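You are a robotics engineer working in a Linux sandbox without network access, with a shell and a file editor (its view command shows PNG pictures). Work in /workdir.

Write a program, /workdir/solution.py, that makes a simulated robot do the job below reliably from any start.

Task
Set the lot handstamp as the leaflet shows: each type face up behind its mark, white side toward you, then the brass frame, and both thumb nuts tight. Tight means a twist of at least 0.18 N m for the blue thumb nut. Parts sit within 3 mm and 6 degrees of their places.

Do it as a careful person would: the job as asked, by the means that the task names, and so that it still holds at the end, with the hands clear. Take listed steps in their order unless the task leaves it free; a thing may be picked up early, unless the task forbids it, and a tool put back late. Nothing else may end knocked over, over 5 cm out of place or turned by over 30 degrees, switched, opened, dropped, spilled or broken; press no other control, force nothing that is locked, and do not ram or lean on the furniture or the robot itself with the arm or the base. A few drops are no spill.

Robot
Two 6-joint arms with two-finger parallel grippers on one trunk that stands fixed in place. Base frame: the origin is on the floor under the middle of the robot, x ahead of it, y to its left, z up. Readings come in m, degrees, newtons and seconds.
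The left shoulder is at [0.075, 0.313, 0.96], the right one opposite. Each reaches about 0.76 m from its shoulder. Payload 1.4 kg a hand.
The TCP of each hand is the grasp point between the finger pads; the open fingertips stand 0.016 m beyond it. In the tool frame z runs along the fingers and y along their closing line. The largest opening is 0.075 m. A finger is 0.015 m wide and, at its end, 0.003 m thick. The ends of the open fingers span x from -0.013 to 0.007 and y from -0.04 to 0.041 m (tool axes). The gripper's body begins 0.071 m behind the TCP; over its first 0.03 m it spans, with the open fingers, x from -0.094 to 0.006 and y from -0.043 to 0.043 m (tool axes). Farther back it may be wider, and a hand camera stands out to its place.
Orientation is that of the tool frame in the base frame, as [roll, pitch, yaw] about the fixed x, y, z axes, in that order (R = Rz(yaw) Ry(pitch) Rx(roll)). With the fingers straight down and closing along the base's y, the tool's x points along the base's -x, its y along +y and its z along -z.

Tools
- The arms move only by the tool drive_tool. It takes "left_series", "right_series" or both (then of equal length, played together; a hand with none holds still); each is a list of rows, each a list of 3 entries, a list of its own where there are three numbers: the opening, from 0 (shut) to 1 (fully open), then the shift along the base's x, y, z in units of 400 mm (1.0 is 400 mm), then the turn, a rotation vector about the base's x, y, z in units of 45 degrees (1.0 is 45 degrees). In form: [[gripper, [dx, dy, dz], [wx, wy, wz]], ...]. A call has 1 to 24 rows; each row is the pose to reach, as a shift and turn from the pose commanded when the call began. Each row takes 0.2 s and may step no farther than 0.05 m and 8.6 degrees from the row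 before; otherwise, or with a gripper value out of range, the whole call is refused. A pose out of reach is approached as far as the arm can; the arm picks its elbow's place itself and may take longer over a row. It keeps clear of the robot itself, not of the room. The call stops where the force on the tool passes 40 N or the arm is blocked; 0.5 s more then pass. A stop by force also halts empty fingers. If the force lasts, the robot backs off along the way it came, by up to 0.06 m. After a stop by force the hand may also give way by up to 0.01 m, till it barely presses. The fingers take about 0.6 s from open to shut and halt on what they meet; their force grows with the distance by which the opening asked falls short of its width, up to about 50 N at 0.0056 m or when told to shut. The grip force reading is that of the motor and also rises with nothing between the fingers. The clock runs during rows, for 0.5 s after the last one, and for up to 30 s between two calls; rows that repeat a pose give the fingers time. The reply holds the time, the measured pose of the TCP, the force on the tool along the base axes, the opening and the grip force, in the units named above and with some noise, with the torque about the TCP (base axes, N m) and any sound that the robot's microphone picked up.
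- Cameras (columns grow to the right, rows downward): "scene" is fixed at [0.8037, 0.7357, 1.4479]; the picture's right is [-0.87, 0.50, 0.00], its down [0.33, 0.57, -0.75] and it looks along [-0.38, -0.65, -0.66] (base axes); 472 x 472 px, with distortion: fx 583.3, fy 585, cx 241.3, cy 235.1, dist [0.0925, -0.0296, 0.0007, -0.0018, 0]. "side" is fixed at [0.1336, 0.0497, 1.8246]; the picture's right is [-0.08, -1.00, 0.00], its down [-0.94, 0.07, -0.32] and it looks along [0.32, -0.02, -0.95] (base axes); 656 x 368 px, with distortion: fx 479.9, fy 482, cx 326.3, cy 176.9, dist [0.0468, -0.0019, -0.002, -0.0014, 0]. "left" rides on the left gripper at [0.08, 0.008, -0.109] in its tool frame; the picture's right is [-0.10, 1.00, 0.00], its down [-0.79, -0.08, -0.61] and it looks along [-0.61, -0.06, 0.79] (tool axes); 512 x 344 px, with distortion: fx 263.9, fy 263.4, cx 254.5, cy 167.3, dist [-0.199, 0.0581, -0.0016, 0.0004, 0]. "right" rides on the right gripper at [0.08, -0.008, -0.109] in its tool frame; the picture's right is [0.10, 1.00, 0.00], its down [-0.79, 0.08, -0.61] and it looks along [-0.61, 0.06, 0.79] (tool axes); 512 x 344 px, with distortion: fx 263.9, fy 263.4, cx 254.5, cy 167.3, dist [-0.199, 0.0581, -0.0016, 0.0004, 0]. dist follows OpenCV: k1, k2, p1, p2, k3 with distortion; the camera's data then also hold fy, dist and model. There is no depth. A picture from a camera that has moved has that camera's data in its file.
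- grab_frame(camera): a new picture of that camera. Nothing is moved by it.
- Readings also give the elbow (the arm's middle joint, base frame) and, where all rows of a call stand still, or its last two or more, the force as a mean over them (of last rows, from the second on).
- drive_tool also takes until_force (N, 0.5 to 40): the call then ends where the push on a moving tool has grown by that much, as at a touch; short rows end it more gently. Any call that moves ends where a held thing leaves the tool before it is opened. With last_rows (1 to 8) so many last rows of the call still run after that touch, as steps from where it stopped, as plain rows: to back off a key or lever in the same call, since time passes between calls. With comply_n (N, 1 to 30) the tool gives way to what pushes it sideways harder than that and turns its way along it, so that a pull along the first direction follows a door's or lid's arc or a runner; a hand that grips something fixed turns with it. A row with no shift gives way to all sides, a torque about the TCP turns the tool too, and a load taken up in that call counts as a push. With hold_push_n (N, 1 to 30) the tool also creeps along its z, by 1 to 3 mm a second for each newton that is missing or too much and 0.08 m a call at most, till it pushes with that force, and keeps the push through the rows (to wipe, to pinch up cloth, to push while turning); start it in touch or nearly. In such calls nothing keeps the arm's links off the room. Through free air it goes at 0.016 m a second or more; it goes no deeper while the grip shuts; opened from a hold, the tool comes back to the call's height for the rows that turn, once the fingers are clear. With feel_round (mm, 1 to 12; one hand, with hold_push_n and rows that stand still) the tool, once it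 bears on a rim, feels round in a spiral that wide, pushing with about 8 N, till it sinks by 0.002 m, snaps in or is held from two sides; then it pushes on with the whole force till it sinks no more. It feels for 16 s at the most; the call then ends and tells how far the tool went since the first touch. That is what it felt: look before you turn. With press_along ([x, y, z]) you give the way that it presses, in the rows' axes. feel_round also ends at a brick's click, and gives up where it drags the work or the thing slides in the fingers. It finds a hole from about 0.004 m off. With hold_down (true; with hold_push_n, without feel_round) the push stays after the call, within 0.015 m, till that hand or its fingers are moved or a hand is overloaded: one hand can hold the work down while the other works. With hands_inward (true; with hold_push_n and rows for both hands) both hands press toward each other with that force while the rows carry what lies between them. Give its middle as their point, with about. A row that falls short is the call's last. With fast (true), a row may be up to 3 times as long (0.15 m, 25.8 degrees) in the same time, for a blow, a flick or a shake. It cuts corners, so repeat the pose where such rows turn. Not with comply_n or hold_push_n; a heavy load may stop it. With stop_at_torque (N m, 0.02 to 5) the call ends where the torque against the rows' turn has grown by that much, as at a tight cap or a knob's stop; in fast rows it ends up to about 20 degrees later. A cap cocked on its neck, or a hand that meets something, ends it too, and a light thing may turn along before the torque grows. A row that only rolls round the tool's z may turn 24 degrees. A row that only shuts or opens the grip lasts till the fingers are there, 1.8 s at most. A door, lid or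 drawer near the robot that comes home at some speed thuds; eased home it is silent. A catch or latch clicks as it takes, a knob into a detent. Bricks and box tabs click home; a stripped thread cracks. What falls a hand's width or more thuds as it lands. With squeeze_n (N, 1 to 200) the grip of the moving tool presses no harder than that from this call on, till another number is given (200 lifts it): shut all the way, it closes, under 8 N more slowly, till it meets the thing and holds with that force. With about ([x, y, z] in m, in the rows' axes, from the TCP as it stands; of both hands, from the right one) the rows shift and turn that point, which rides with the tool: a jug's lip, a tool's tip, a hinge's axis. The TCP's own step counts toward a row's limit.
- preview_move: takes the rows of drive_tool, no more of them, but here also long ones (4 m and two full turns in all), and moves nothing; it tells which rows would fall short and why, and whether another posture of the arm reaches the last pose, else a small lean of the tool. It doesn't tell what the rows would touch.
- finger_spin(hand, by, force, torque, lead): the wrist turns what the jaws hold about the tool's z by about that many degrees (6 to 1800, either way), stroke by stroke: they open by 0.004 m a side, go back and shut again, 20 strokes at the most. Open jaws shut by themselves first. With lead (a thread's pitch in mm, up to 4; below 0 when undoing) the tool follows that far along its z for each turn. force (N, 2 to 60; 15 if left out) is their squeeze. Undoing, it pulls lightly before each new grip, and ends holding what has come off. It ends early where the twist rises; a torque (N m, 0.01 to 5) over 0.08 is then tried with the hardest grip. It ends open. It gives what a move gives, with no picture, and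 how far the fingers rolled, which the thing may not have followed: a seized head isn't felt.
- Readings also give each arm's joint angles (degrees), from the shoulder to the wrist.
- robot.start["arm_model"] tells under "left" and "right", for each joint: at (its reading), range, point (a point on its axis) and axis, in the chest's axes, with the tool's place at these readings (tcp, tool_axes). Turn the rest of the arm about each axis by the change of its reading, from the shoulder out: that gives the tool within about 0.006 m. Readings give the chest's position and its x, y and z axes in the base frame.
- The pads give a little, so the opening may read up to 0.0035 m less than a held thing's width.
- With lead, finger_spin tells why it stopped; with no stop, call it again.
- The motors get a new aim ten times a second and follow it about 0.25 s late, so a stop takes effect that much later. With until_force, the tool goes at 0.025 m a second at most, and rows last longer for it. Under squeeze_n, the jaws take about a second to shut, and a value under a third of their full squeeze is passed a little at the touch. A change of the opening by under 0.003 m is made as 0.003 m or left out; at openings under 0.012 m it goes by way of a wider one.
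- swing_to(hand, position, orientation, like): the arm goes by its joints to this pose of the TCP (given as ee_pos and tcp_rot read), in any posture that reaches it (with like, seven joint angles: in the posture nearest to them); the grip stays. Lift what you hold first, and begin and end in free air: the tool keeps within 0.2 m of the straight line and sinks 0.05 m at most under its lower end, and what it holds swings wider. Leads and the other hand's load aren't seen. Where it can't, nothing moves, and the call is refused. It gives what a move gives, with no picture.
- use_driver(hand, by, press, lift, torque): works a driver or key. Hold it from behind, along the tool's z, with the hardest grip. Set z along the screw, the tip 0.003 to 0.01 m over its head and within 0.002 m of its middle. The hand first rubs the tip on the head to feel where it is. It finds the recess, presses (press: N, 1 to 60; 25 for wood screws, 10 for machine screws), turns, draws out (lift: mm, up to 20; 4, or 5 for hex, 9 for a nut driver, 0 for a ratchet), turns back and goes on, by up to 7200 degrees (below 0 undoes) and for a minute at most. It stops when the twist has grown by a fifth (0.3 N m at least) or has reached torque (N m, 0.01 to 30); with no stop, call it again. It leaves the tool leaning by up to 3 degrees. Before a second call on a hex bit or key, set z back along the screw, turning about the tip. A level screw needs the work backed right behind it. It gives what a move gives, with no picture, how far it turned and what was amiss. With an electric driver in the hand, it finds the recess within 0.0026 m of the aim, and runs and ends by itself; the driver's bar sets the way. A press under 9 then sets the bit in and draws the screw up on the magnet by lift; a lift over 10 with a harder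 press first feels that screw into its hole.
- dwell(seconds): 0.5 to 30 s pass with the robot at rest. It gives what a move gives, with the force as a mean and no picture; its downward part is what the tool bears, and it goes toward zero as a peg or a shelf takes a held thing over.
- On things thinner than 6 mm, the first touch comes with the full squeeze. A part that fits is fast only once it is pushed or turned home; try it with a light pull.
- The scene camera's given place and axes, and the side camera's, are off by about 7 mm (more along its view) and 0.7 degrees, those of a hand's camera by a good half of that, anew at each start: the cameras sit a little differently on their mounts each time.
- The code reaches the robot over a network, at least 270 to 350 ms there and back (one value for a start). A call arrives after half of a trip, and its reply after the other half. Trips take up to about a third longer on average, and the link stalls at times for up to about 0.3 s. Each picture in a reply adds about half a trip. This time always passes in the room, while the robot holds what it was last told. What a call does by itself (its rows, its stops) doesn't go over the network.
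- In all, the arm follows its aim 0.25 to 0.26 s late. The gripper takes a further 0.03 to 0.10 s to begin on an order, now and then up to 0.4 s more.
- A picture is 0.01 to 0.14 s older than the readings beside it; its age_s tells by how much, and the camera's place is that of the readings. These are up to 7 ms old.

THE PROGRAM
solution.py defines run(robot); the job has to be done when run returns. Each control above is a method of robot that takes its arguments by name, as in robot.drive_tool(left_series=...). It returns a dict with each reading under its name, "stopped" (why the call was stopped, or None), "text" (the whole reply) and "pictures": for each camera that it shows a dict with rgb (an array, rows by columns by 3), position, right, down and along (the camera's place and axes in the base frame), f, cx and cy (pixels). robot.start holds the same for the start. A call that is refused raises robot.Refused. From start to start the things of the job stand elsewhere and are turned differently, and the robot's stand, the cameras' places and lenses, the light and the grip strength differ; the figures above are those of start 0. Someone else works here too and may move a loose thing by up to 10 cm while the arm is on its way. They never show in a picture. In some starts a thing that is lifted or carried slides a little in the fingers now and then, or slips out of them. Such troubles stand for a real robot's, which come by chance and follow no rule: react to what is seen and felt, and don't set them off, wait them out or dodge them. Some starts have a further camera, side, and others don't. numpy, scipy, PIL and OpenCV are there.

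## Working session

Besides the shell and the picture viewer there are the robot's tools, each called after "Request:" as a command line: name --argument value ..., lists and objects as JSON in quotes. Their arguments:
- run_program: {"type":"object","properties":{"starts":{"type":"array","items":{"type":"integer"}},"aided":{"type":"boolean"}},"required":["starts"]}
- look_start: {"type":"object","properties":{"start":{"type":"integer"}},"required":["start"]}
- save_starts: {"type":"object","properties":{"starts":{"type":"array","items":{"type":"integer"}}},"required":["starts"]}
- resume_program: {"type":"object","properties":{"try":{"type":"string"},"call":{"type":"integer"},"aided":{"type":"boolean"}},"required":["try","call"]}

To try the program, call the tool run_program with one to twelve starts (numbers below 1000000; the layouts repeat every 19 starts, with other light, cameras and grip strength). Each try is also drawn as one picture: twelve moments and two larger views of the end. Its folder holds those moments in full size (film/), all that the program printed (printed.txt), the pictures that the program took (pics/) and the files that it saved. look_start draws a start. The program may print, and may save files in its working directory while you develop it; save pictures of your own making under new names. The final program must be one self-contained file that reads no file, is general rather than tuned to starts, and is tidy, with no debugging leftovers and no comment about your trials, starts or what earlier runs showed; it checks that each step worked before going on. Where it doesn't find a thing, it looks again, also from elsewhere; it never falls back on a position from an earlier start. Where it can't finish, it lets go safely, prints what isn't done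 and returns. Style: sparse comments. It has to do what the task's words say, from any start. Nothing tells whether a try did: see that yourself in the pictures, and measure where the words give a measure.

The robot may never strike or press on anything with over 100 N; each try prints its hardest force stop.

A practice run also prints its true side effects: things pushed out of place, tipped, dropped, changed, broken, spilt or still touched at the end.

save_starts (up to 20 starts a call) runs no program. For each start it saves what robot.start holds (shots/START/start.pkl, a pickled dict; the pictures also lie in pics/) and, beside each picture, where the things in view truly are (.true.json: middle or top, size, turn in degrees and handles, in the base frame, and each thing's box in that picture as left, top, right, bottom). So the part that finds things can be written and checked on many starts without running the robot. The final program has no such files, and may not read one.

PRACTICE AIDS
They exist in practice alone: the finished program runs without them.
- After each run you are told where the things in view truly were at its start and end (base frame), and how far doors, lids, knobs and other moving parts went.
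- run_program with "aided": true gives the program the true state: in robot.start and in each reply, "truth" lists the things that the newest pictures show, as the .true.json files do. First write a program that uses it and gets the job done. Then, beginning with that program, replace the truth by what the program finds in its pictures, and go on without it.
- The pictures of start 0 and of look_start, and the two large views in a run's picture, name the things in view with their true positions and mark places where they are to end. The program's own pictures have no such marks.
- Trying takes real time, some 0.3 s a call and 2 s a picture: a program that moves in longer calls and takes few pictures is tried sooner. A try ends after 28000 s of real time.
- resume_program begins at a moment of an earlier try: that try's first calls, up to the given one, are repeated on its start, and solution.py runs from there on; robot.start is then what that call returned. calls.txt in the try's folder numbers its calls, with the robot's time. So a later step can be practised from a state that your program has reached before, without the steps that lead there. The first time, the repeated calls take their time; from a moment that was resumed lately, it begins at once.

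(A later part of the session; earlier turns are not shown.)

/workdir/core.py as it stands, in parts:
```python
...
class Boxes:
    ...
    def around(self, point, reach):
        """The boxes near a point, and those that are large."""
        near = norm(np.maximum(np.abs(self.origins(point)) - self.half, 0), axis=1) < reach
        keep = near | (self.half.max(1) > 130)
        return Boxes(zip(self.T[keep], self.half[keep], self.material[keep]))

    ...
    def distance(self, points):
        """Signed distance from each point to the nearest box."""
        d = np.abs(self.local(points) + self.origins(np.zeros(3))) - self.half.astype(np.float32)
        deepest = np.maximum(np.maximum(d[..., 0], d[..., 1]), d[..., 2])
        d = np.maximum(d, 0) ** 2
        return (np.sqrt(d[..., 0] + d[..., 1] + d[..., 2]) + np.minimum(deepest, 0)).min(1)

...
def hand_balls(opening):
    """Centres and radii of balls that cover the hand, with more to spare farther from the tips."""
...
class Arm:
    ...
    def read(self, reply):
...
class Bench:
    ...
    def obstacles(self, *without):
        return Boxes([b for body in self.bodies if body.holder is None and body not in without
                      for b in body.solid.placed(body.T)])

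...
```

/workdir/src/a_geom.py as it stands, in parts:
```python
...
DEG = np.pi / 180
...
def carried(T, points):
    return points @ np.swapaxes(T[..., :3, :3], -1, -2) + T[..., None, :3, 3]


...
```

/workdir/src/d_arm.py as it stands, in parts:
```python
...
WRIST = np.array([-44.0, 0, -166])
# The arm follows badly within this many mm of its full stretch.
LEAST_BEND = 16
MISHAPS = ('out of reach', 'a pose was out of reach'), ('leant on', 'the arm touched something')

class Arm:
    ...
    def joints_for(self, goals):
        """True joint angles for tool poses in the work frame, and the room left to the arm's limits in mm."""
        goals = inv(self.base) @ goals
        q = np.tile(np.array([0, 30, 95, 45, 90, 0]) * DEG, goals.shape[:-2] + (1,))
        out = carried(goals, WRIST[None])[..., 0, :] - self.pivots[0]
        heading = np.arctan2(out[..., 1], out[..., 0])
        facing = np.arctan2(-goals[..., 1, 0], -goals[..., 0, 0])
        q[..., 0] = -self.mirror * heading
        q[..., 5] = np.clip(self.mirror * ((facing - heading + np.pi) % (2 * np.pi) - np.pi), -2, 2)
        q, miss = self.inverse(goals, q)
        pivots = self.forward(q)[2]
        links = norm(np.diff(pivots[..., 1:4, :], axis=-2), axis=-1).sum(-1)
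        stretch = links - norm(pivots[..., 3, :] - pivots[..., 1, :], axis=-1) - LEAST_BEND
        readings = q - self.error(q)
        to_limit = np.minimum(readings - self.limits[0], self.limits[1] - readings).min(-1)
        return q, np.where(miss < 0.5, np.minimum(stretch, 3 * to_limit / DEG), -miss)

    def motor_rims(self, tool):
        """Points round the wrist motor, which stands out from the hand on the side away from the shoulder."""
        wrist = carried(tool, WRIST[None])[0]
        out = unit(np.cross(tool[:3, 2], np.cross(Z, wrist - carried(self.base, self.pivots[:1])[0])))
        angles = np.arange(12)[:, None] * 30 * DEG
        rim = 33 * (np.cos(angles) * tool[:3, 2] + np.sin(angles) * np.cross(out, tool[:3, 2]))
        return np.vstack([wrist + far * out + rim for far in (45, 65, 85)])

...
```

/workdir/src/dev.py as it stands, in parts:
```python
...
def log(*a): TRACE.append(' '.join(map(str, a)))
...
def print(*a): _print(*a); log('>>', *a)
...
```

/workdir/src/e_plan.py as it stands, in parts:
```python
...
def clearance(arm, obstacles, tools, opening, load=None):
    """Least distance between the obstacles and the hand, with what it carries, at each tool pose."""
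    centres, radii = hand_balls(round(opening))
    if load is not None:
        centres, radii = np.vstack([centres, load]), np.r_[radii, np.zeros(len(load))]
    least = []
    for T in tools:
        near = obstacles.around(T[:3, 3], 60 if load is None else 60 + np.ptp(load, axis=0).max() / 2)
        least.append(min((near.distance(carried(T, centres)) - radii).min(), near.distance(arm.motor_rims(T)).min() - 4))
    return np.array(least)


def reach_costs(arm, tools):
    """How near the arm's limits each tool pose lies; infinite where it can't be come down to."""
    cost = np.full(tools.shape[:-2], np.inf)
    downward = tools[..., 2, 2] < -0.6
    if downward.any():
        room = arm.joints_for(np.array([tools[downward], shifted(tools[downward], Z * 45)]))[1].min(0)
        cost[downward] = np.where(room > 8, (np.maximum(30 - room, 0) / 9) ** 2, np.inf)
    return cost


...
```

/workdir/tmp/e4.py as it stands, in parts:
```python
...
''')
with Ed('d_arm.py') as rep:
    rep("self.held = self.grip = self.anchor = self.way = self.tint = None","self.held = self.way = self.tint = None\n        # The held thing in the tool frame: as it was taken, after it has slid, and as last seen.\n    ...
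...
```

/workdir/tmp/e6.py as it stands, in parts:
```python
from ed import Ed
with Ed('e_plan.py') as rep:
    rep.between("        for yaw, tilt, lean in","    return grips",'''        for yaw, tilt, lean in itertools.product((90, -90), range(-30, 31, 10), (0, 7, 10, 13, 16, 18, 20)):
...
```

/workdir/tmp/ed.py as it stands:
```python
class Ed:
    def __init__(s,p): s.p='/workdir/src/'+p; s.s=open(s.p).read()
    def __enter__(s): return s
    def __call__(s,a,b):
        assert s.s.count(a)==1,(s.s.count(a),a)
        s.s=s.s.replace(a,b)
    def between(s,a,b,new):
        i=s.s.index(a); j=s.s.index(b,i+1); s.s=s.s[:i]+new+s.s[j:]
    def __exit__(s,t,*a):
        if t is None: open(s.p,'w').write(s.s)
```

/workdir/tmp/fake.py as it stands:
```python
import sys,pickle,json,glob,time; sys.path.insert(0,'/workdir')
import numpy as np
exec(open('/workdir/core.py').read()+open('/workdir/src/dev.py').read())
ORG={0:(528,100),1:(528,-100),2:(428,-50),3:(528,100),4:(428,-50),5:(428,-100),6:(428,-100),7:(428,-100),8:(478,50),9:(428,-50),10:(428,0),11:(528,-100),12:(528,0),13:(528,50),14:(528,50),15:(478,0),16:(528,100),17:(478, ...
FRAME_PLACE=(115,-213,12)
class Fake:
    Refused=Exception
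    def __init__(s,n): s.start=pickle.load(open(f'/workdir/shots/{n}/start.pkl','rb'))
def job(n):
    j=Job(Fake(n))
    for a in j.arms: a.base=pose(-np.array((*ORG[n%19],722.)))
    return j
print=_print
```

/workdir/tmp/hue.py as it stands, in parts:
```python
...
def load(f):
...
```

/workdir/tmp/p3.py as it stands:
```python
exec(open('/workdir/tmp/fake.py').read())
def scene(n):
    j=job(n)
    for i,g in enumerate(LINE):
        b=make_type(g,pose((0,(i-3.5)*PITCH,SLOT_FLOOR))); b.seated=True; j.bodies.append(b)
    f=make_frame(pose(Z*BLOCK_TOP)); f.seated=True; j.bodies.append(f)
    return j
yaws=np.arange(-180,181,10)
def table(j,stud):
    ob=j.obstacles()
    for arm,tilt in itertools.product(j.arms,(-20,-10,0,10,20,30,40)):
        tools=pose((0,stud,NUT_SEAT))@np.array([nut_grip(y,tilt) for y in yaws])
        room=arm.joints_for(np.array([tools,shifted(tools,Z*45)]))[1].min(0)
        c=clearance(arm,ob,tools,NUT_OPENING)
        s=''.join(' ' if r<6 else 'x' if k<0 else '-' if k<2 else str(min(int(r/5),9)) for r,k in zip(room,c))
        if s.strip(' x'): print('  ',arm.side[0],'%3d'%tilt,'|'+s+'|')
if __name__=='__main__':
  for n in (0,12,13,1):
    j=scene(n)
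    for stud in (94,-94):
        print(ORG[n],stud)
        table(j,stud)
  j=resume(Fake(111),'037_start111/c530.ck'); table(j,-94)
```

```bash
cd /workdir && cat tmp/mm.py tmp/crop.py; python tmp/mm.py tmp/m.jpg 2 runs/048_start126/k010.jpg runs/048_start126/k041.jpg runs/048_start126/k096.jpg runs/048_start126/k022.jpg; cat src/b_model.py | sed -n 1,255p
```

```text
import sys,cv2,numpy as np
# mm.py out cols scale rot files...
out,cols,sc,rot=sys.argv[1],int(sys.argv[2]),float(sys.argv[3]),int(sys.argv[4])
ims=[]
for f in sys.argv[5:]:
    im=cv2.imread(f)
    if rot: im=im[::-1,::-1]
    im=cv2.resize(im,None,fx=sc,fy=sc,interpolation=cv2.INTER_CUBIC)
    cv2.putText(im,f.split('/')[-1],(5,18),0,0.55,(0,255,255),1)
    ims.append(im)
H=max(i.shape[0] for i in ims);W=max(i.shape[1] for i in ims)
rows=(len(ims)+cols-1)//cols
M=np.zeros((H*rows,W*cols,3),np.uint8)
for j,im in enumerate(ims): M[(j//cols)*H:(j//cols)*H+im.shape[0],(j%cols)*W:(j%cols)*W+im.shape[1]]=im
cv2.imwrite(out,M)
import sys,cv2,pickle,numpy as np
# crop.py out cols files(kNNN base path) : raw + overlay crop round the fingers
out,cols=sys.argv[1],int(sys.argv[2]); ims=[]
for f in sys.argv[3:]:
    raw=pickle.load(open(f+'.pkl','rb'))['pic']['rgb']
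    raw=cv2.resize((255*(raw[:,:,::-1]/255)**.7).astype(np.uint8),None,fx=2,fy=2,interpolation=cv2.INTER_CUBIC)[::-1,::-1]
    ov=cv2.imread(f+'.jpg')
    im=np.hstack([x[250:560,380:660] for x in (raw,ov)]).copy(); cv2.putText(im,f[-13:],(5,18),0,0.55,(0,255,255),1); ims.append(im)
while len(ims)%cols: ims.append(ims[0]*0)
cv2.imwrite(out,np.vstack([np.hstack(ims[i:i+cols]) for i in range(0,len(ims),cols)]))
# ------------------------------------------------------------------- model

LINE = 'LOT47293'
PITCH, TYPE_WIDTH, SLOT_END = 14.2, 13.8, 56.8
SLOT_FLOOR, BLOCK_TOP, STUD_TOP, STUD_Y = 16.0, 25.0, 43.0, 94.0
TYPE_TOP, FACE, FRAME_THICK, NUT_THICK = 33.5, 34.7, 8.0, 13.0
TABLE = -12.0
RACKS = [(-45, 1), (17, 1), (-45, -1)]
RACK_PLACES = np.array([(x, side * y) for x, side in RACKS for y in (173, 217, 261, 305)], float)
LEVELS = (0, TABLE, 12, SLOT_FLOOR, BLOCK_TOP, BLOCK_TOP + FRAME_THICK)
NUT, FRAME, UNREAD = 'thumb nut', 'brass frame', 'type ?'

# Strokes of the type faces, as (y, x) pairs.
GLYPHS = {
    'L': [[(-4.3, 5.6), (-4.3, -5.8), (4.1, -5.8)]],
    'O': [[(-2.2, 5.8), (2.2, 5.8), (4.3, 3.5), (4.3, -3.5), (2.2, -5.8), (-2.2, -5.8), (-4.3, -3.5),
           (-4.3, 3.5), (-2.2, 5.8)]],
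    'T': [[(-4.1, 5.8), (4.1, 5.8)], [(0, 5.8), (0, -5.6)]],
    'E': [[(4.1, 5.8), (-4.3, 5.8), (-4.3, -5.8), (4.1, -5.8)], [(-4.3, 0.2), (1.8, 0.2)]],
    'F': [[(4.1, 5.8), (-4.3, 5.8), (-4.3, -5.6)], [(-4.3, 0.2), (1.8, 0.2)]],
    '1': [[(-3.1, 3.1), (0, 5.8), (0, -5.8)], [(-3.2, -5.8), (3.2, -5.8)]],
    '2': [[(-4.3, 3.5), (-2.2, 5.8), (2.2, 5.8), (4.3, 3.5), (4.3, 1.5), (-4.3, -5.8), (4.1, -5.8)]],
    '3': [[(-4.1, 5.8), (4.3, 5.8), (-0.4, 0.9), (2.4, 0.7), (4.3, -1.3), (4.3, -3.5), (2.2, -5.8), (-4.1, -5.8)]],
    '4': [[(2.2, -5.6), (2.2, 5.8), (-4.3, -2.2), (4.2, -2.2)]],
    '5': [[(4.1, 5.8), (-4.3, 5.8), (-4.3, 0.9), (2.2, 0.9), (4.3, -1.2), (4.3, -3.5), (2.2, -5.8), (-4.1, -5.8)]],
    '7': [[(-4.1, 5.8), (4.3, 5.8), (-1.7, -5.6)]],
    '9': [[(4.3, -0.6), (-2.2, -0.6), (-4.3, 1.4), (-4.3, 3.5), (-2.2, 5.8), (2.2, 5.8), (4.3, 3.5), (4.3, -2.3),
           (1.8, -5.8), (-2.6, -5.8)]],
}

# Rough colours of upward faces and of flanks.
COLOURS = {
    'table': [(200, 175, 100), (200, 175, 100)], 'board': [(175, 167, 142), (135, 120, 85)],
    'type': [(36, 38, 42), (28, 30, 33)], 'label': [(200, 200, 195), (200, 200, 195)],
    'red': [(200, 70, 45), (150, 45, 30)], 'metal': [(150, 155, 162), (125, 120, 95)],
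    'wood': [(135, 100, 72), (115, 84, 55)], 'rail': [(160, 128, 95), (115, 88, 62)],
    'cradle': [(68, 76, 86), (25, 27, 30)], 'paper': [(215, 215, 212), (200, 202, 198)],
    'brass': [(140, 108, 22), (125, 85, 12)], 'nut': [(32, 64, 150), (26, 53, 125)],
    'hole': [(12, 24, 60), (12, 24, 60)], 'unsure': [(85, 92, 100), (85, 92, 100)],
}
MATERIALS = list(COLOURS)
TABLE_TOP, UNSURE, METAL, BLACK, RED = map(MATERIALS.index, ('table', 'unsure', 'metal', 'type', 'red'))
LOG_COLOURS = np.log(np.array(list(COLOURS.values()), float))
CORNERS = np.array(list(itertools.product((-1, 1), repeat=3)), float)
BOX_EDGES = np.array([(i, j) for i in range(8) for j in range(i) if bin(i ^ j).count('1') == 1])


def box(xs, ys, zs, material='unsure', T=np.eye(4)):
    """A box from its spans; a single number stands for a span of plus and minus that."""
    spans = np.array([(-s, s) if np.isscalar(s) else s for s in (xs, ys, zs)], float)
    return T @ pose(spans.mean(1)), np.abs(np.diff(spans)[:, 0]) / 2, MATERIALS.index(material)


def prism(radius, sides, zs, material, place=(0, 0, 0)):
    return [box(radius, radius * np.tan(np.pi / sides), zs, material, yawed(place, a))
            for a in np.arange(0, 180, 360 / sides)]


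class Boxes:
    def __init__(self, boxes):
        self.T, self.half, self.material = (np.array(column) for column in zip(*boxes))

    def __len__(self):
        return len(self.T)

    def placed(self, T):
        return list(zip(T @ self.T, self.half, self.material))

    def around(self, point, reach):
        """The boxes near a point, and those that are large."""
        near = norm(np.maximum(np.abs(self.origins(point)) - self.half, 0), axis=1) < reach
        keep = near | (self.half.max(1) > 130)
        return Boxes(zip(self.T[keep], self.half[keep], self.material[keep]))

    def local(self, vectors):
        axes = self.T[:, :3, :3].transpose(1, 0, 2).reshape(3, -1).astype(np.float32)
        return (vectors.astype(np.float32) @ axes).reshape(len(vectors), len(self), 3)

    def origins(self, point):
        return np.einsum('mji,mj->mi', self.T[:, :3, :3], point - self.T[:, :3, 3]).astype(np.float32)

    def cast(self, origin, rays):
        """Range, box and outward normal of what each ray meets first."""
        d = self.local(rays)
        rate = 1 / np.where(np.abs(d) < 1e-9, np.float32(1e-9), d)
        middle, reach = -self.origins(origin) * rate, np.abs(rate) * self.half.astype(np.float32)
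        lo, hi = middle - reach, middle + reach
        enter = np.maximum(np.maximum(lo[..., 0], lo[..., 1]), lo[..., 2])
        leave = np.minimum(np.minimum(hi[..., 0], hi[..., 1]), hi[..., 2])
        enter = np.where((enter <= leave) & (enter > 0), enter, np.inf)
        each, first = np.arange(len(rays)), enter.argmin(1)
        axis = lo[each, first].argmax(1)
        return enter[each, first], first, -self.T[first, :3, axis] * np.sign(d[each, first, axis])[:, None]

    def distance(self, points):
        """Signed distance from each point to the nearest box."""
        d = np.abs(self.local(points) + self.origins(np.zeros(3))) - self.half.astype(np.float32)
        deepest = np.maximum(np.maximum(d[..., 0], d[..., 1]), d[..., 2])
        d = np.maximum(d, 0) ** 2
        return (np.sqrt(d[..., 0] + d[..., 1] + d[..., 2]) + np.minimum(deepest, 0)).min(1)

    def tops(self, points):
        """Height of the highest of these upright boxes under or over each point."""
        inside = (np.abs(self.local(points) + self.origins(np.zeros(3))) < self.half)[..., :2].all(-1)
        return np.where(inside, self.T[:, 2, 3] + self.half[:, 2], -np.inf).max(1)

    def skin(self, spacing):
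        """Points on the outside, their outward normals as long as their areas, and their materials."""
        rows = []
        for T, half, material in zip(self.T, self.half, self.material):
            counts = np.ceil(2 * half / spacing)
            axes = [(2 * np.arange(n) + 1 - n) * h / n for n, h in zip(counts, half)]
            for k, s in itertools.product(range(3), (-1, 1)):
                points = carried(T, np.array(list(itertools.product(*axes[:k], [s * half[k]], *axes[k + 1:]))))
                normal = s * T[:3, k] * np.prod(np.delete(2 * half / counts, k))
                rows += [(*point, *normal, material) for point in points]
        rows = np.array(rows)
        rows = rows[self.distance(rows[:, :3] + 0.1 * unit(rows[:, 3:6])) > 0.05]
        return rows[:, :3], rows[:, 3:6], rows[:, 6].astype(int)


class Body:
    """A rigid thing: how it looks, what it fills, and where it is believed to be."""

    def __init__(self, name, kind, looks, solid, T, doubt):
        self.name, self.kind = name, kind
        self.looks, self.solid = Boxes(looks), Boxes(solid)
        self.T, self.doubt = T, doubt
        self.holder = None
        self.seated = self.sure = False
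        self.print_edges = np.empty((0, 2, 3))

    def skin(self):
        return self.looks.skin(5 if self.kind == 'frame' else 2.5)

    def outline(self):
        """Points along the edges, in the body's own frame."""
        ends = carried(self.solid.T, self.solid.half[:, None] * CORNERS)[:, BOX_EDGES].reshape(-1, 2, 3)
        points = np.vstack([np.linspace(a, b, int(norm(b - a) / 10) + 2) for a, b in ends])
        return points[np.unique(np.round(points / 4), axis=0, return_index=True)[1]]

    @property
    def middle(self):
        return carried(self.T, self.outline).mean(0)

    @property
    def standing_type(self):
        return self.kind == 'type' and self.T[2, 2] > 0.9

    def poses_alike(self):
        step = {'type': 360, 'frame': 180, 'nut': 30}[self.kind]
        return self.T @ np.array([yawed((0, 0, 0), yaw) for yaw in range(0, 360, step)])

    def attitudes(self):
        """The ways it may lie, as poses over a point of the ground under its middle."""
        turns = [90 * X, -90 * X, 99.3 * Y, -99.3 * Y] if self.kind == 'type' else [0 * X]
        for R in (turn(vector * DEG) for vector in turns):
            points = self.outline @ R.T
            yield pose(-np.r_[(points.min(0) + points.max(0))[:2] / 2, points[:, 2].min()], R)


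def make_board():
    looks = [box((-200, 500), (-340, 800), (-50, TABLE), 'table'),
             box((-75.5, 207), 329, (TABLE, 0), 'board')]
    for s in (-1, 1):
        looks += [box(33.4, (s * 113.2, s * 120.8), (0, 10), 'cradle'),
                  box((85.5, 143.5), (s * 80 - 218, s * 80 - 208), (0, 12), 'rail')]
        looks += [box((k * 26, k * 33.4), (s * 83.3, s * 113.2), (0, 10), 'cradle') for k in (-1, 1)]
        looks += [box((x + s * 12.7, x + s * 17.8), (k * 158, k * 320), (0, 3), 'rail') for x, k in RACKS]
    carton = box((25, 400), (368, 800), (TABLE, 185))
    return Body('board', 'fixed', looks, looks + [carton], pose(), spread(0.01, 0.002))


def make_leaflet():
    sheet = box((0, 3), (-92, 328.5), (0, 297), 'paper', pose((66.5, 0, 2), turn(Y * 15 * DEG)))
    looks = [sheet, box((71.5, 200), (-92, 328.5), (0, 4)), box((65.5, 70.5), (-92, 328.5), (0, 0.7))]
    return Body('leaflet', 'fixed', looks, [sheet, box((110, 205), (-92, 328.5), (0, 170))],
                pose(), spread((0.7, 0.7, 0.3), 0.15))


def make_block():
    top = (SLOT_FLOOR, BLOCK_TOP - 0.2)
    solid = [box(24.5, 111.5, (0, SLOT_FLOOR), 'wood')]
    looks = [box((-22.8, -12.4), 57, (top[1], BLOCK_TOP), 'paper')]
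    for s in (-1, 1):
        solid += [box((s * 12.4, s * 24), 110.4, top, 'metal'),
                  box(12.4, (s * 56.8, s * 110.4), top, 'metal')]
        solid += prism(2.6, 8, (top[1], STUD_TOP), 'unsure', (0, s * STUD_Y, 0))
        looks += [box((s * 12.38, s * 12.4), 56.8, top, 'wood'), box(12.4, (s * 56.78, s * 56.8), top, 'wood')]
    return Body('block', 'fixed', solid + looks, solid, pose(), spread((0.5, 0.5, 0.05), (0.02, 0.02, 0.2)))


def make_type(glyph, T):
    foot = box(12, 6.9, (0, 9), 'type')
    looks = [foot, box(8, 6.9, (9, TYPE_TOP), 'type'), box((-8.15, -8), 6.1, (17.7, 32.4), 'label')]
    if glyph not in GLYPHS:
        looks.append(box(7, 5.4, (TYPE_TOP, 35.3)))
    for stroke in GLYPHS.get(glyph, []):
        for (y0, x0), (y1, x1) in zip(stroke, stroke[1:]):
            looks.append(box((-0.7, np.hypot(x1 - x0, y1 - y0) + 0.7), 0.9, (TYPE_TOP, 35.3), 'red',
                             yawed((x0, y0, 0), np.arctan2(y1 - y0, x1 - x0) / DEG)))
    solid = [foot, box(8, 6.9, (9, TYPE_TOP)), box(7, 5.4, (TYPE_TOP, 35.5))]
    doubt = spread((1.5, 1.5, 0.1), (0.2, 0.2, 3)) if T[2, 2] > 0.9 else spread((1.5, 1.5, 0.7), 3)
    return Body('type ' + glyph, 'type', looks, solid, T, doubt)


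def make_frame(T):
    solid = []
    for s in (-1, 1):
        solid += [box((s * 9, s * 20), 110.4, (0, FRAME_THICK), 'brass'),
                  box(9, (s * 57.3, s * 110.4), (0, FRAME_THICK), 'brass')]
    T = T @ yawed((0, 0, 0), 180 * (T[0, 0] < 0))
    return Body(FRAME, 'frame', solid, solid, T, spread((2, 2, 0.3), (0.3, 0.1, 1.5)))


def make_nut(T):
    solid = prism(13, 12, (3, NUT_THICK), 'nut') + prism(6, 8, (0, 3), 'unsure')
    looks = solid + prism(2.7, 8, (12, NUT_THICK + 0.02), 'hole')
    return Body(NUT, 'nut', looks, solid, T, spread((2, 2, 0.15), (0.3, 0.3, 5)))


# A finger's outline in the tool frame: x, thickness outward from its pad, z.
FINGER_OUTLINES = np.array([
    [(6.1, 24.8, -53.7), (5.9, 7.5, -11.5), (5.6, 2.9, 16.3), (4.2, 0.7, 17.6), (-7.3, 0, 14.5),
     (-44, 1.7, -28.2)],
    [(5.8, 23.1, -49.1), (5.6, 7.5, -11.4), (5.5, 2.6, 16.3), (4.6, 0.1, 16.5), (-8.1, -0.2, 13.8),
     (-43.9, 1.5, -28.4)]])
# Sections across a finger: z, least x, thickness.
FINGER_SECTIONS = np.array([(16, -6.5, 2.7), (-12, -30, 7.5), (-29, -44, 14.5), (-54, -66, 25),
                            (-71, -80, 25)], float)


def finger_points(opening, levels, spacing):
    points = []
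    for z in levels:
        back, thick = (np.interp(-z, -FINGER_SECTIONS[:, 0], FINGER_SECTIONS[:, k]) for k in (1, 2))
        for x in np.linspace(back, 6, int(np.ceil((6 - back) / spacing)) + 1):
            points += [(x, s * (opening / 2 + t), z) for s in (-1, 1) for t in (0, thick)]
    return np.array(points)


@functools.cache
def hand_balls(opening):
    """Centres and radii of balls that cover the hand, with more to spare farther from the tips."""
    tips = finger_points(opening, (16, 12, 8, 4, 0, -5, -10), 5)
    roots = finger_points(opening, (-18, -29, -42, -56), 14)
    palm = np.array(list(itertools.product(np.linspace(-84, -2, 5), np.linspace(-36, 36, 4), (-81, -95))))
    stalk = np.linspace((0, 0, -125), (80, 0, -112), 5)
    wrist = np.linspace((-44, 0, -125), (-44, 0, -240), 5)
    parts = (tips, 0), (roots, 3), (palm, 14), (stalk, 24), (wrist, 44)
    return np.vstack([p for p, _ in parts]), np.concatenate([np.full(len(p), r) for p, r in parts])

Traceback (most recent call last):
  File "/workdir/tmp/mm.py", line 3, in <module>
    out,cols,sc,rot=sys.argv[1],int(sys.argv[2]),float(sys.argv[3]),int(sys.argv[4])
                                                 ~~~~~^^^^^^^^^^^^^
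ValueError: could not convert string to float: 'runs/048_start126/k010.jpg'
```

```bash
cd /workdir && python tmp/mm.py tmp/m.jpg 2 0.8 0 runs/048_start126/k010.jpg runs/048_start126/k041.jpg runs/048_start126/k096.jpg runs/048_start126/k022.jpg
```

```text
(no output)
```

View /workdir/tmp/m.jpg

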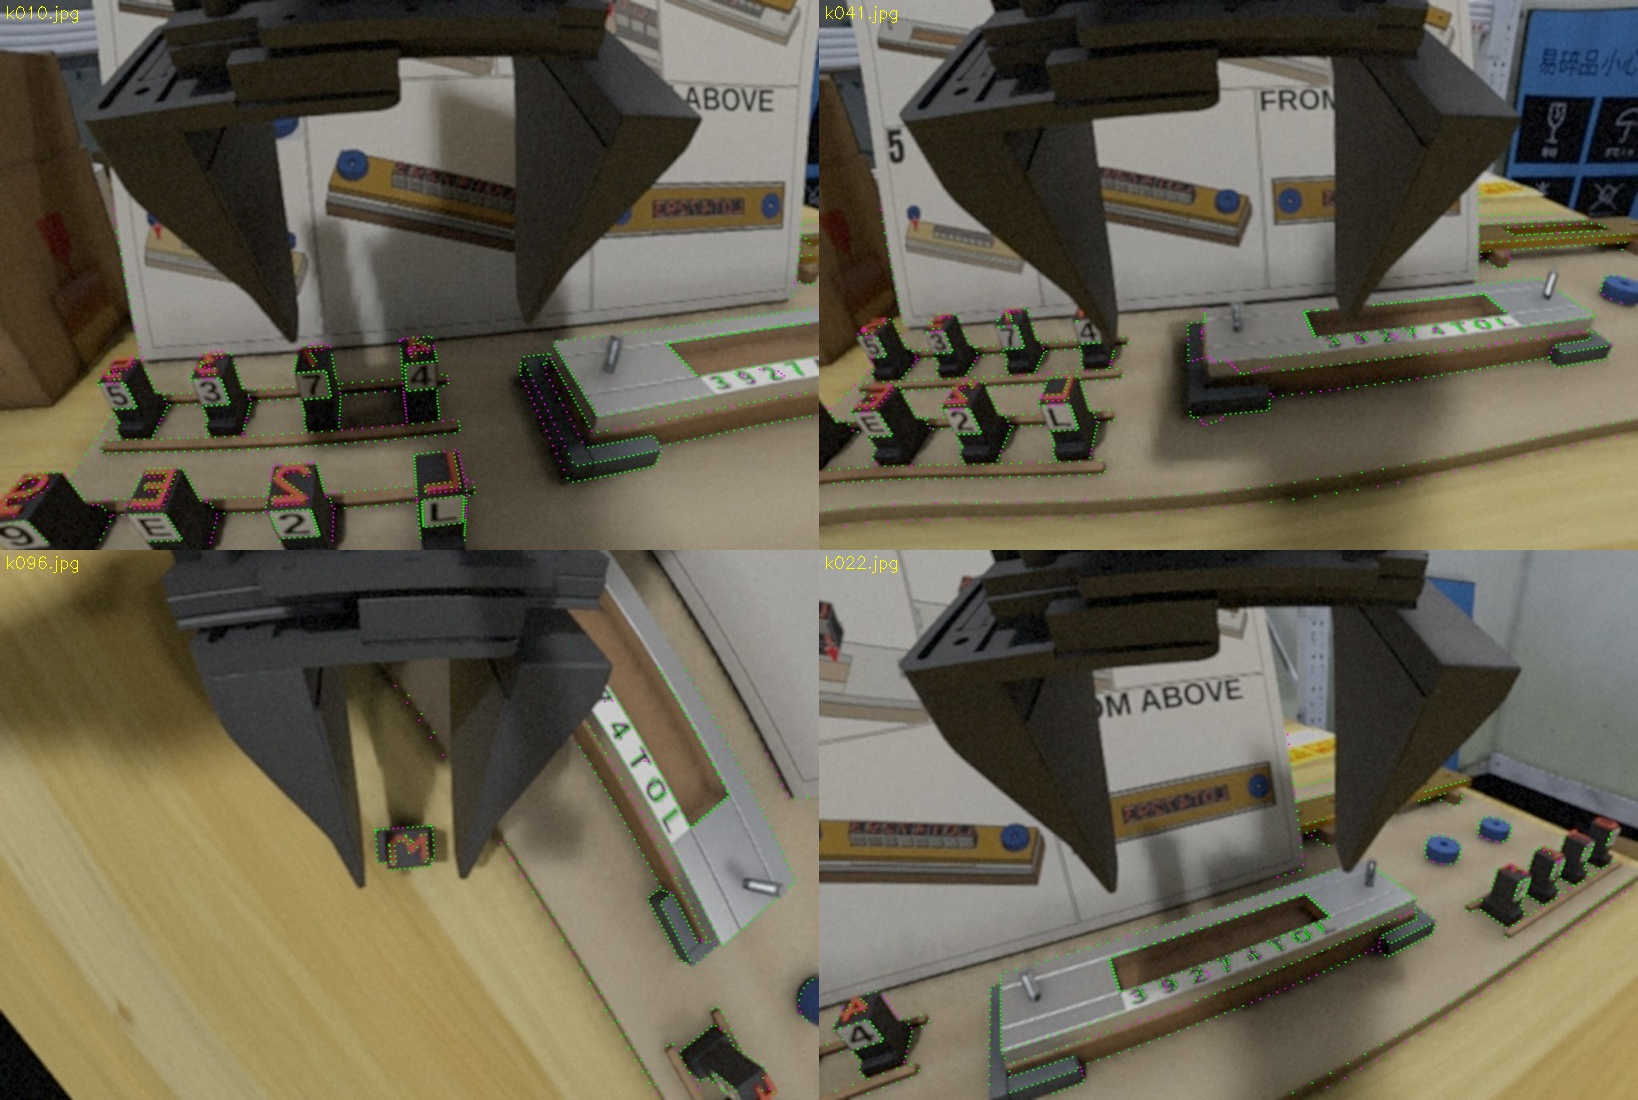

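```bash
cd /workdir && cat > tmp/elb.py <<'E'
import pickle,glob,numpy as np,collections,re
rows=[];kinds=collections.Counter()
for f in sorted(glob.glob('runs/0[2-4]*/log.pkl')):
    try: L=pickle.load(open(f,'rb'))
    except Exception: continue
    for k,kw,o in L:
        if k!='drive_tool': continue
        s='left' if 'left_series' in kw else 'right'
        ex=[l for l in o['text'].split('\n') if not re.match(r'(clock|left_|right_|chest|left joints|right joints)',l) and l.strip()]
        e=o[s+'_joint angles'][3]
        for l in ex: kinds[re.sub(r'[-\d.]+','#',l)[:110]]+=1
        rows.append((f[5:18],s,e,o['clock'],ex))
for k,v in kinds.most_common(25): print(v,k)
for s in ('left','right'):
    print(s,np.histogram([r[2] for r in rows if r[1]==s],[0,10,15,20,25,30,35,40,50,180])[0])
for r in rows:
    if any('reach' in l for l in r[4]): print(r[:4],[l[:120] for l in r[4]])
E
python tmp/elb.py | head -80
```

```text
Traceback (most recent call last):
  File "/workdir/tmp/elb.py", line 6, in <module>
    for k,kw,o in L:
        ^^^^^^
ValueError: too many values to unpack (expected 3)
```

```bash
cd /workdir && cat tmp/p9.py; cat tmp/p7.py; grep -n "Trouble\|checkpoint\|pick\|put " runs/048_start128/trace.txt | cut -c1-170 | head -50
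```

```text
exec(open('/workdir/tmp/p3.py').read().split("if __name__")[0])
def elb(arm,tool): return arm.joints_for(np.array([tool,shifted(tool,Z*45)]))[0][:,2].min()/DEG
for n in (0,13,12,1,8,15):
    j=job(n); print(ORG[n])
    for side in (1,-1):
      line=[];added=[]
      for count in range(8):
        b=make_type('L',j.slot_place(count,side)); best={}
        for c,arm,g in j.options(b,b.T,True,200):
            t=int(gs(g).split()[1][1:]); e=elb(arm,b.T@g.tool); k=(t)
            best[k]=max(best.get(k,(0,'')),(round(e),arm.side[0]))
        line.append(' '.join('%d:%d%s'%(k,*v) for k,v in sorted(best.items()) if k in(10,20,30,40)))
        b.seated=True; j.bodies.append(b); added.append(b)
      print('  side',side,' | '.join(line[i] for i in (0,2,3,4,5,7)))
      if side==1:
        for b in added: j.bodies.remove(b)
    f=[b for b in j.bodies if b.kind=='frame']
    for b in f: j.bodies.remove(b)
    b=make_frame(yawed(FRAME_PLACE,0)); j.bodies.append(b)
exec(open('/workdir/tmp/p3.py').read().split("if __name__")[0])
for n in (0,1,2,5,8,10,12,13,15):
    j=scene(n); j.frame=j.bodies[-1]
    print(ORG[n],end=' ')
    for stud in (94,-94):
        j.active=None
        try: print(short(j.strokes_for(np.array([0,stud,NUT_SEAT]))),end=' ')
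        except Trouble as t: print(t,end=' ')
        for p in ((25,-195),(36,-261)):
            b=make_nut(yawed((*p,0),17)); j.bodies.append(b); t=time.time()
            print(short(j.plan(b,pose((0,stud,39)))),'%.1fs'%(time.time()-t),end=' '); j.bodies.remove(b)
    j.bodies.remove(j.frame); b=make_frame(yawed(FRAME_PLACE,180)); j.bodies.append(b)
    print('FRAME',short(j.plan(b,pose(Z*BLOCK_TOP))))
1:checkpoint c0 call 0
18:checkpoint c22 call 22
24:checkpoint c26 call 26
25:  pick left type L[-45.0 173.1 -0.0 | 0.2 -0.1 0.3] y-90 t50 c5.2
39:checkpoint c48 call 48
40:>> Trouble: no way to take the type O
49:>> Trouble: no way to take the type O
62:>> Trouble: no way to take the type O
71:>> Trouble: no way to take the type O
80:>> Trouble: no way to take the type O
89:>> Trouble: no way to take the type O
118:>> Trouble: no way to take the type O
126:>> Trouble: no way to take the type O
129:checkpoint c118 call 118
133:checkpoint c120 call 120
```

```bash
cd /workdir && sed -i 's/for k,kw,o in L:/for k,kw,o,*_ in L:/' tmp/elb.py && python tmp/elb.py | head -80; cat tmp/p3.py
```

```text
exec(open('/workdir/tmp/fake.py').read())
def scene(n):
    j=job(n)
    for i,g in enumerate(LINE):
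        b=make_type(g,pose((0,(i-3.5)*PITCH,SLOT_FLOOR))); b.seated=True; j.bodies.append(b)
    f=make_frame(pose(Z*BLOCK_TOP)); f.seated=True; j.bodies.append(f)
    return j
yaws=np.arange(-180,181,10)
def table(j,stud):
    ob=j.obstacles()
    for arm,tilt in itertools.product(j.arms,(-20,-10,0,10,20,30,40)):
        tools=pose((0,stud,NUT_SEAT))@np.array([nut_grip(y,tilt) for y in yaws])
        room=arm.joints_for(np.array([tools,shifted(tools,Z*45)]))[1].min(0)
        c=clearance(arm,ob,tools,NUT_OPENING)
        s=''.join(' ' if r<6 else 'x' if k<0 else '-' if k<2 else str(min(int(r/5),9)) for r,k in zip(room,c))
        if s.strip(' x'): print('  ',arm.side[0],'%3d'%tilt,'|'+s+'|')
if __name__=='__main__':
  for n in (0,12,13,1):
    j=scene(n)
    for stud in (94,-94):
        print(ORG[n],stud)
        table(j,stud)
  j=resume(Fake(111),'037_start111/c530.ck'); table(j,-94)Traceback (most recent call last):
  File "/workdir/tmp/elb.py", line 6, in <module>
    for k,kw,o,*_ in L:
        ^^^^^^^^^
ValueError: not enough values to unpack (expected at least 3, got 0)
```

```bash
cd /workdir && python - <<'E'
import re
s=open('tmp/elb.py').read()
s=s.replace("    for k,kw,o,*_ in L:\n","    if not isinstance(L,list) or any(not isinstance(x,tuple) or len(x)!=3 for x in L): continue\n    for k,kw,o in L:\n")
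open('tmp/elb.py','w').write(s)
E
python tmp/elb.py | head -80
```

```text
200 stops so far: #
171 stopped in row # (right hand): the torque grew by the amount asked; the commanded pose is now the measured one
29 stopped in row # (right hand): the held thing left the tool; the commanded pose is now the measured one
25 stopped in row # (left hand): the torque grew by the amount asked; the commanded pose is now the measured one
24 stops so far: #, the hardest at # N
14 stopped in row # (right hand): the arm was blocked; the commanded pose is now the measured one
13 left hand out of reach, approached as far as the arm can: row # (row #: the arm can't take that pose from this
6 the left forearm leant on something, up to # N
3 stopped in row # (left hand): the arm was blocked; the commanded pose is now the measured one
3 the right forearm leant on something, up to # N
2 stopped in row # (left hand): the held thing left the tool; the commanded pose is now the measured one
1 left hand out of reach, approached as far as the arm can: row # (row #: joint # at its end (# is at the should
1 right hand out of reach, approached as far as the arm can: row # (row #: joint #, # at its end (# is at the sh
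1 stopped in row # (right hand): the force on the tool passed its limit at # N (the readings are from after the 
1 stopped in row # (right hand): the force on the tool changed by as much as was asked; the commanded pose now l
left [   0    2   24   21   34   70   76  279 3574]
right [   0    0    7   12   30   62   48  132 5126]
('033_start111/', 'left', 17.1, 226.3) ["left hand out of reach, approached as far as the arm can: row 12 (row 12: the arm can't take that pose from this posture", 'stops so far: 1']
('033_start111/', 'left', 17.8, 237.2) ["left hand out of reach, approached as far as the arm can: row 11 (row 11: the arm can't take that pose from this posture", 'stops so far: 1']
('033_start111/', 'left', 17.0, 248.3) ['left hand out of reach, approached as far as the arm can: row 13 (row 13: joint 4 at its end (1 is at the shoulder); sho', 'stops so far: 1']
('033_start111/', 'left', 15.7, 259.4) ["left hand out of reach, approached as far as the arm can: row 11 (row 11: the arm can't take that pose from this posture", 'stops so far: 1']
('033_start111/', 'left', 17.5, 265.9) ["left hand out of reach, approached as far as the arm can: row 12 (row 12: the arm can't take that pose from this posture", 'stops so far: 1']
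('033_start111/', 'left', 18.1, 267.3) ["left hand out of reach, approached as far as the arm can: row 1 (row 1: the arm can't take that pose from this posture; ", 'stops so far: 1']
('033_start111/', 'left', 18.1, 270.9) ["left hand out of reach, approached as far as the arm can: row 1 (row 1: the arm can't take that pose from this posture; ", 'stops so far: 1']
('033_start111/', 'left', 17.6, 337.9) ["left hand out of reach, approached as far as the arm can: row 11 (row 11: the arm can't take that pose from this posture", 'stops so far: 1']
('033_start111/', 'left', 17.7, 344.3) ["left hand out of reach, approached as far as the arm can: row 12 (row 12: the arm can't take that pose from this posture", 'stops so far: 1']
('033_start111/', 'left', 17.2, 355.2) ["left hand out of reach, approached as far as the arm can: row 11 (row 11: the arm can't take that pose from this posture", 'stops so far: 1']
('033_start111/', 'left', 17.8, 366.0) ["left hand out of reach, approached as far as the arm can: row 9 (row 9: the arm can't take that pose from this posture; ", 'stops so far: 1']
('033_start111/', 'left', 17.8, 373.4) ["left hand out of reach, approached as far as the arm can: row 17 (row 17: the arm can't take that pose from this posture", 'stops so far: 1']
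('033_start111/', 'left', 16.0, 421.6) ["left hand out of reach, approached as far as the arm can: row 1 (row 1: the arm can't take that pose from this posture; ", 'stops so far: 1']
('033_start111/', 'left', 14.2, 423.9) ["left hand out of reach, approached as far as the arm can: row 1 (row 1: the arm can't take that pose from this posture; ", 'stops so far: 1']
('034_start111/', 'right', 49.7, 90.0) ['right hand out of reach, approached as far as the arm can: row 1 (row 1: joint 4, 6 at its end (1 is at the shoulder); s']
```

```bash
cd /workdir && cat >> tmp/elb.py <<'E'
print()
for r in rows:
    if any('blocked' in l for l in r[4]): print(r[:4])
import itertools
print()
for s in ('left','right'):
  for k,g in itertools.groupby([r for r in rows if r[1]==s and r[2]<29],lambda r:r[0]):
    print(s,k,' '.join('%.0f@%.0f'%(r[2],r[3]) for r in g)[:230])
E
python tmp/elb.py | sed -n '32,100p'
```

```text
('034_start111/', 'right', 49.7, 90.0) ['right hand out of reach, approached as far as the arm can: row 1 (row 1: joint 4, 6 at its end (1 is at the shoulder); s']

('033_start111/', 'left', 85.4, 187.1)
('039_start125/', 'right', 29.0, 796.0)
('039_start125/', 'right', 31.6, 800.8)
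('039_start125/', 'right', 31.8, 805.8)
('039_start125/', 'right', 30.8, 810.8)
('039_start125/', 'right', 32.3, 820.7)
('039_start125/', 'right', 30.3, 825.5)
('039_start125/', 'right', 30.5, 830.4)
('039_start125/', 'right', 29.1, 835.1)
('039_start125/', 'right', 32.2, 840.0)
('039_start125/', 'right', 31.2, 844.9)
('039_start125/', 'right', 33.1, 849.7)
('041_start125/', 'right', 33.8, 808.7)
('046_start111/', 'left', 91.9, 40.8)
('046_start111/', 'left', 91.6, 80.4)
('046_start125/', 'right', 31.7, 140.9)
('047_start125/', 'right', 87.5, 16.3)

left 033_start100/ 26@136 27@158 23@160 22@161
left 033_start111/ 21@183 26@218 17@226 28@232 18@237 17@248 27@254 16@259 18@266 18@267 18@270 18@271 26@333 18@338 18@344 27@350 17@355 18@366 18@373 27@375 28@377 27@411 27@414 16@419 16@420 16@422 14@424 23@426 19@434 26@447 28@459 28@461
left 035_start111/ 25@394 28@635 23@666 27@671 27@682 21@853 23@858 18@864 19@870 25@875 24@894 19@899 18@905 25@911 22@916 28@922 24@1426
left 037_start111/ 26@385
left 043_start111/ 25@8 17@10 15@12
left 043_start120/ 28@8 23@10 22@12
left 043_start125/ 25@8 20@10 16@12
left 046_start111/ 28@19 24@26 19@32 28@66 22@72
left 046_start125/ 26@25 23@31 28@63 24@70
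right 039_start125/ 27@786
right 040_start125/ 27@785
right 041_start125/ 29@844
right 043_start111/ 27@23 23@25 20@27
right 043_start120/ 29@23 19@25 16@27
right 043_start125/ 28@23 20@25 20@27
right 044_start125/ 22@798 27@817 26@836 18@851 26@991
right 045_start111/ 22@7 24@20 23@34 24@47 20@61
right 045_start125/ 24@8 29@22 29@35 24@49 20@63
right 046_start111/ 28@103 24@110 24@117 27@149 25@155
right 046_start125/ 28@134
right 047_start125/ 29@55 26@56 26@72
```

```bash
cd /workdir && head -12 src/a_geom.py && PYTHONPATH=tmp python - <<'E'
from ed import Ed
with Ed('d_arm.py') as rep:
    rep("""# The arm follows badly within this many mm of its full stretch.
LEAST_BEND = 16
""","")
    rep("axis=-1) - LEAST_BEND","axis=-1) - 6")
    rep("np.minimum(stretch, 3 * to_limit / DEG)","np.minimum(stretch, 4 * to_limit / DEG)")
with Ed('e_plan.py') as rep:
    rep.between("    centres, radii = hand_balls(round(opening))","def reach_costs",'''    centres, radii = hand_balls(round(opening))
    if load is not None:
        centres, radii = np.vstack([centres, load]), np.r_[radii, np.zeros(len(load))]
    central, least = norm(centres, axis=1) < 40, []
    for T in tools:
        points = carried(T, centres)
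        least.append(min((obstacles.around(T[:3, 3], 60).distance(points[central]) - radii[central]).min(),
                         (obstacles.around(T[:3, 3], 200).distance(points[~central]) - radii[~central]).min(),
                         obstacles.around(T[:3, 3], 200).distance(arm.motor_rims(T)).min() - 4))
    return np.array(least)


''')
    rep("np.where(room > 8, (np.maximum(30 - room, 0) / 9) ** 2, np.inf)","np.interp(room, (8, 18, 25, 32, 40), (25, 6, 2.8, 0.8, 0), left=np.inf)")
E
grep -n "def between" -A8 tmp/ed.py; sed -n '/^def clearance/,/^def room_cost/p' src/e_plan.py
```

```text
"""Sets the lot handstamp: eight types, the brass frame and two thumb nuts.

Lengths are in mm. The work frame lies on the stamp board under the middle of
the block, with x away from the robot, y to its left and z up.
"""
import contextlib
import functools
import itertools
import operator

import cv2
import numpy as np
7:    def between(s,a,b,new):
8-        i=s.s.index(a); j=s.s.index(b,i+1); s.s=s.s[:i]+new+s.s[j:]
9-    def __exit__(s,t,*a):
10-        if t is None: open(s.p,'w').write(s.s)
def clearance(arm, obstacles, tools, opening, load=None):
    """Least distance between the obstacles and the hand, with what it carries, at each tool pose."""
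    centres, radii = hand_balls(round(opening))
    if load is not None:
        centres, radii = np.vstack([centres, load]), np.r_[radii, np.zeros(len(load))]
    central, least = norm(centres, axis=1) < 40, []
    for T in tools:
        points = carried(T, centres)
        least.append(min((obstacles.around(T[:3, 3], 60).distance(points[central]) - radii[central]).min(),
                         (obstacles.around(T[:3, 3], 200).distance(points[~central]) - radii[~central]).min(),
                         obstacles.around(T[:3, 3], 200).distance(arm.motor_rims(T)).min() - 4))
    return np.array(least)


def reach_costs(arm, tools):
    """How near the arm's limits each tool pose lies; infinite where it can't be come down to."""
    cost = np.full(tools.shape[:-2], np.inf)
    downward = tools[..., 2, 2] < -0.6
    if downward.any():
        room = arm.joints_for(np.array([tools[downward], shifted(tools[downward], Z * 45)]))[1].min(0)
        cost[downward] = np.interp(room, (8, 18, 25, 32, 40), (25, 6, 2.8, 0.8, 0), left=np.inf)
    return cost


def room_cost(arm, obstacles, tool, grip, seating=False):
```

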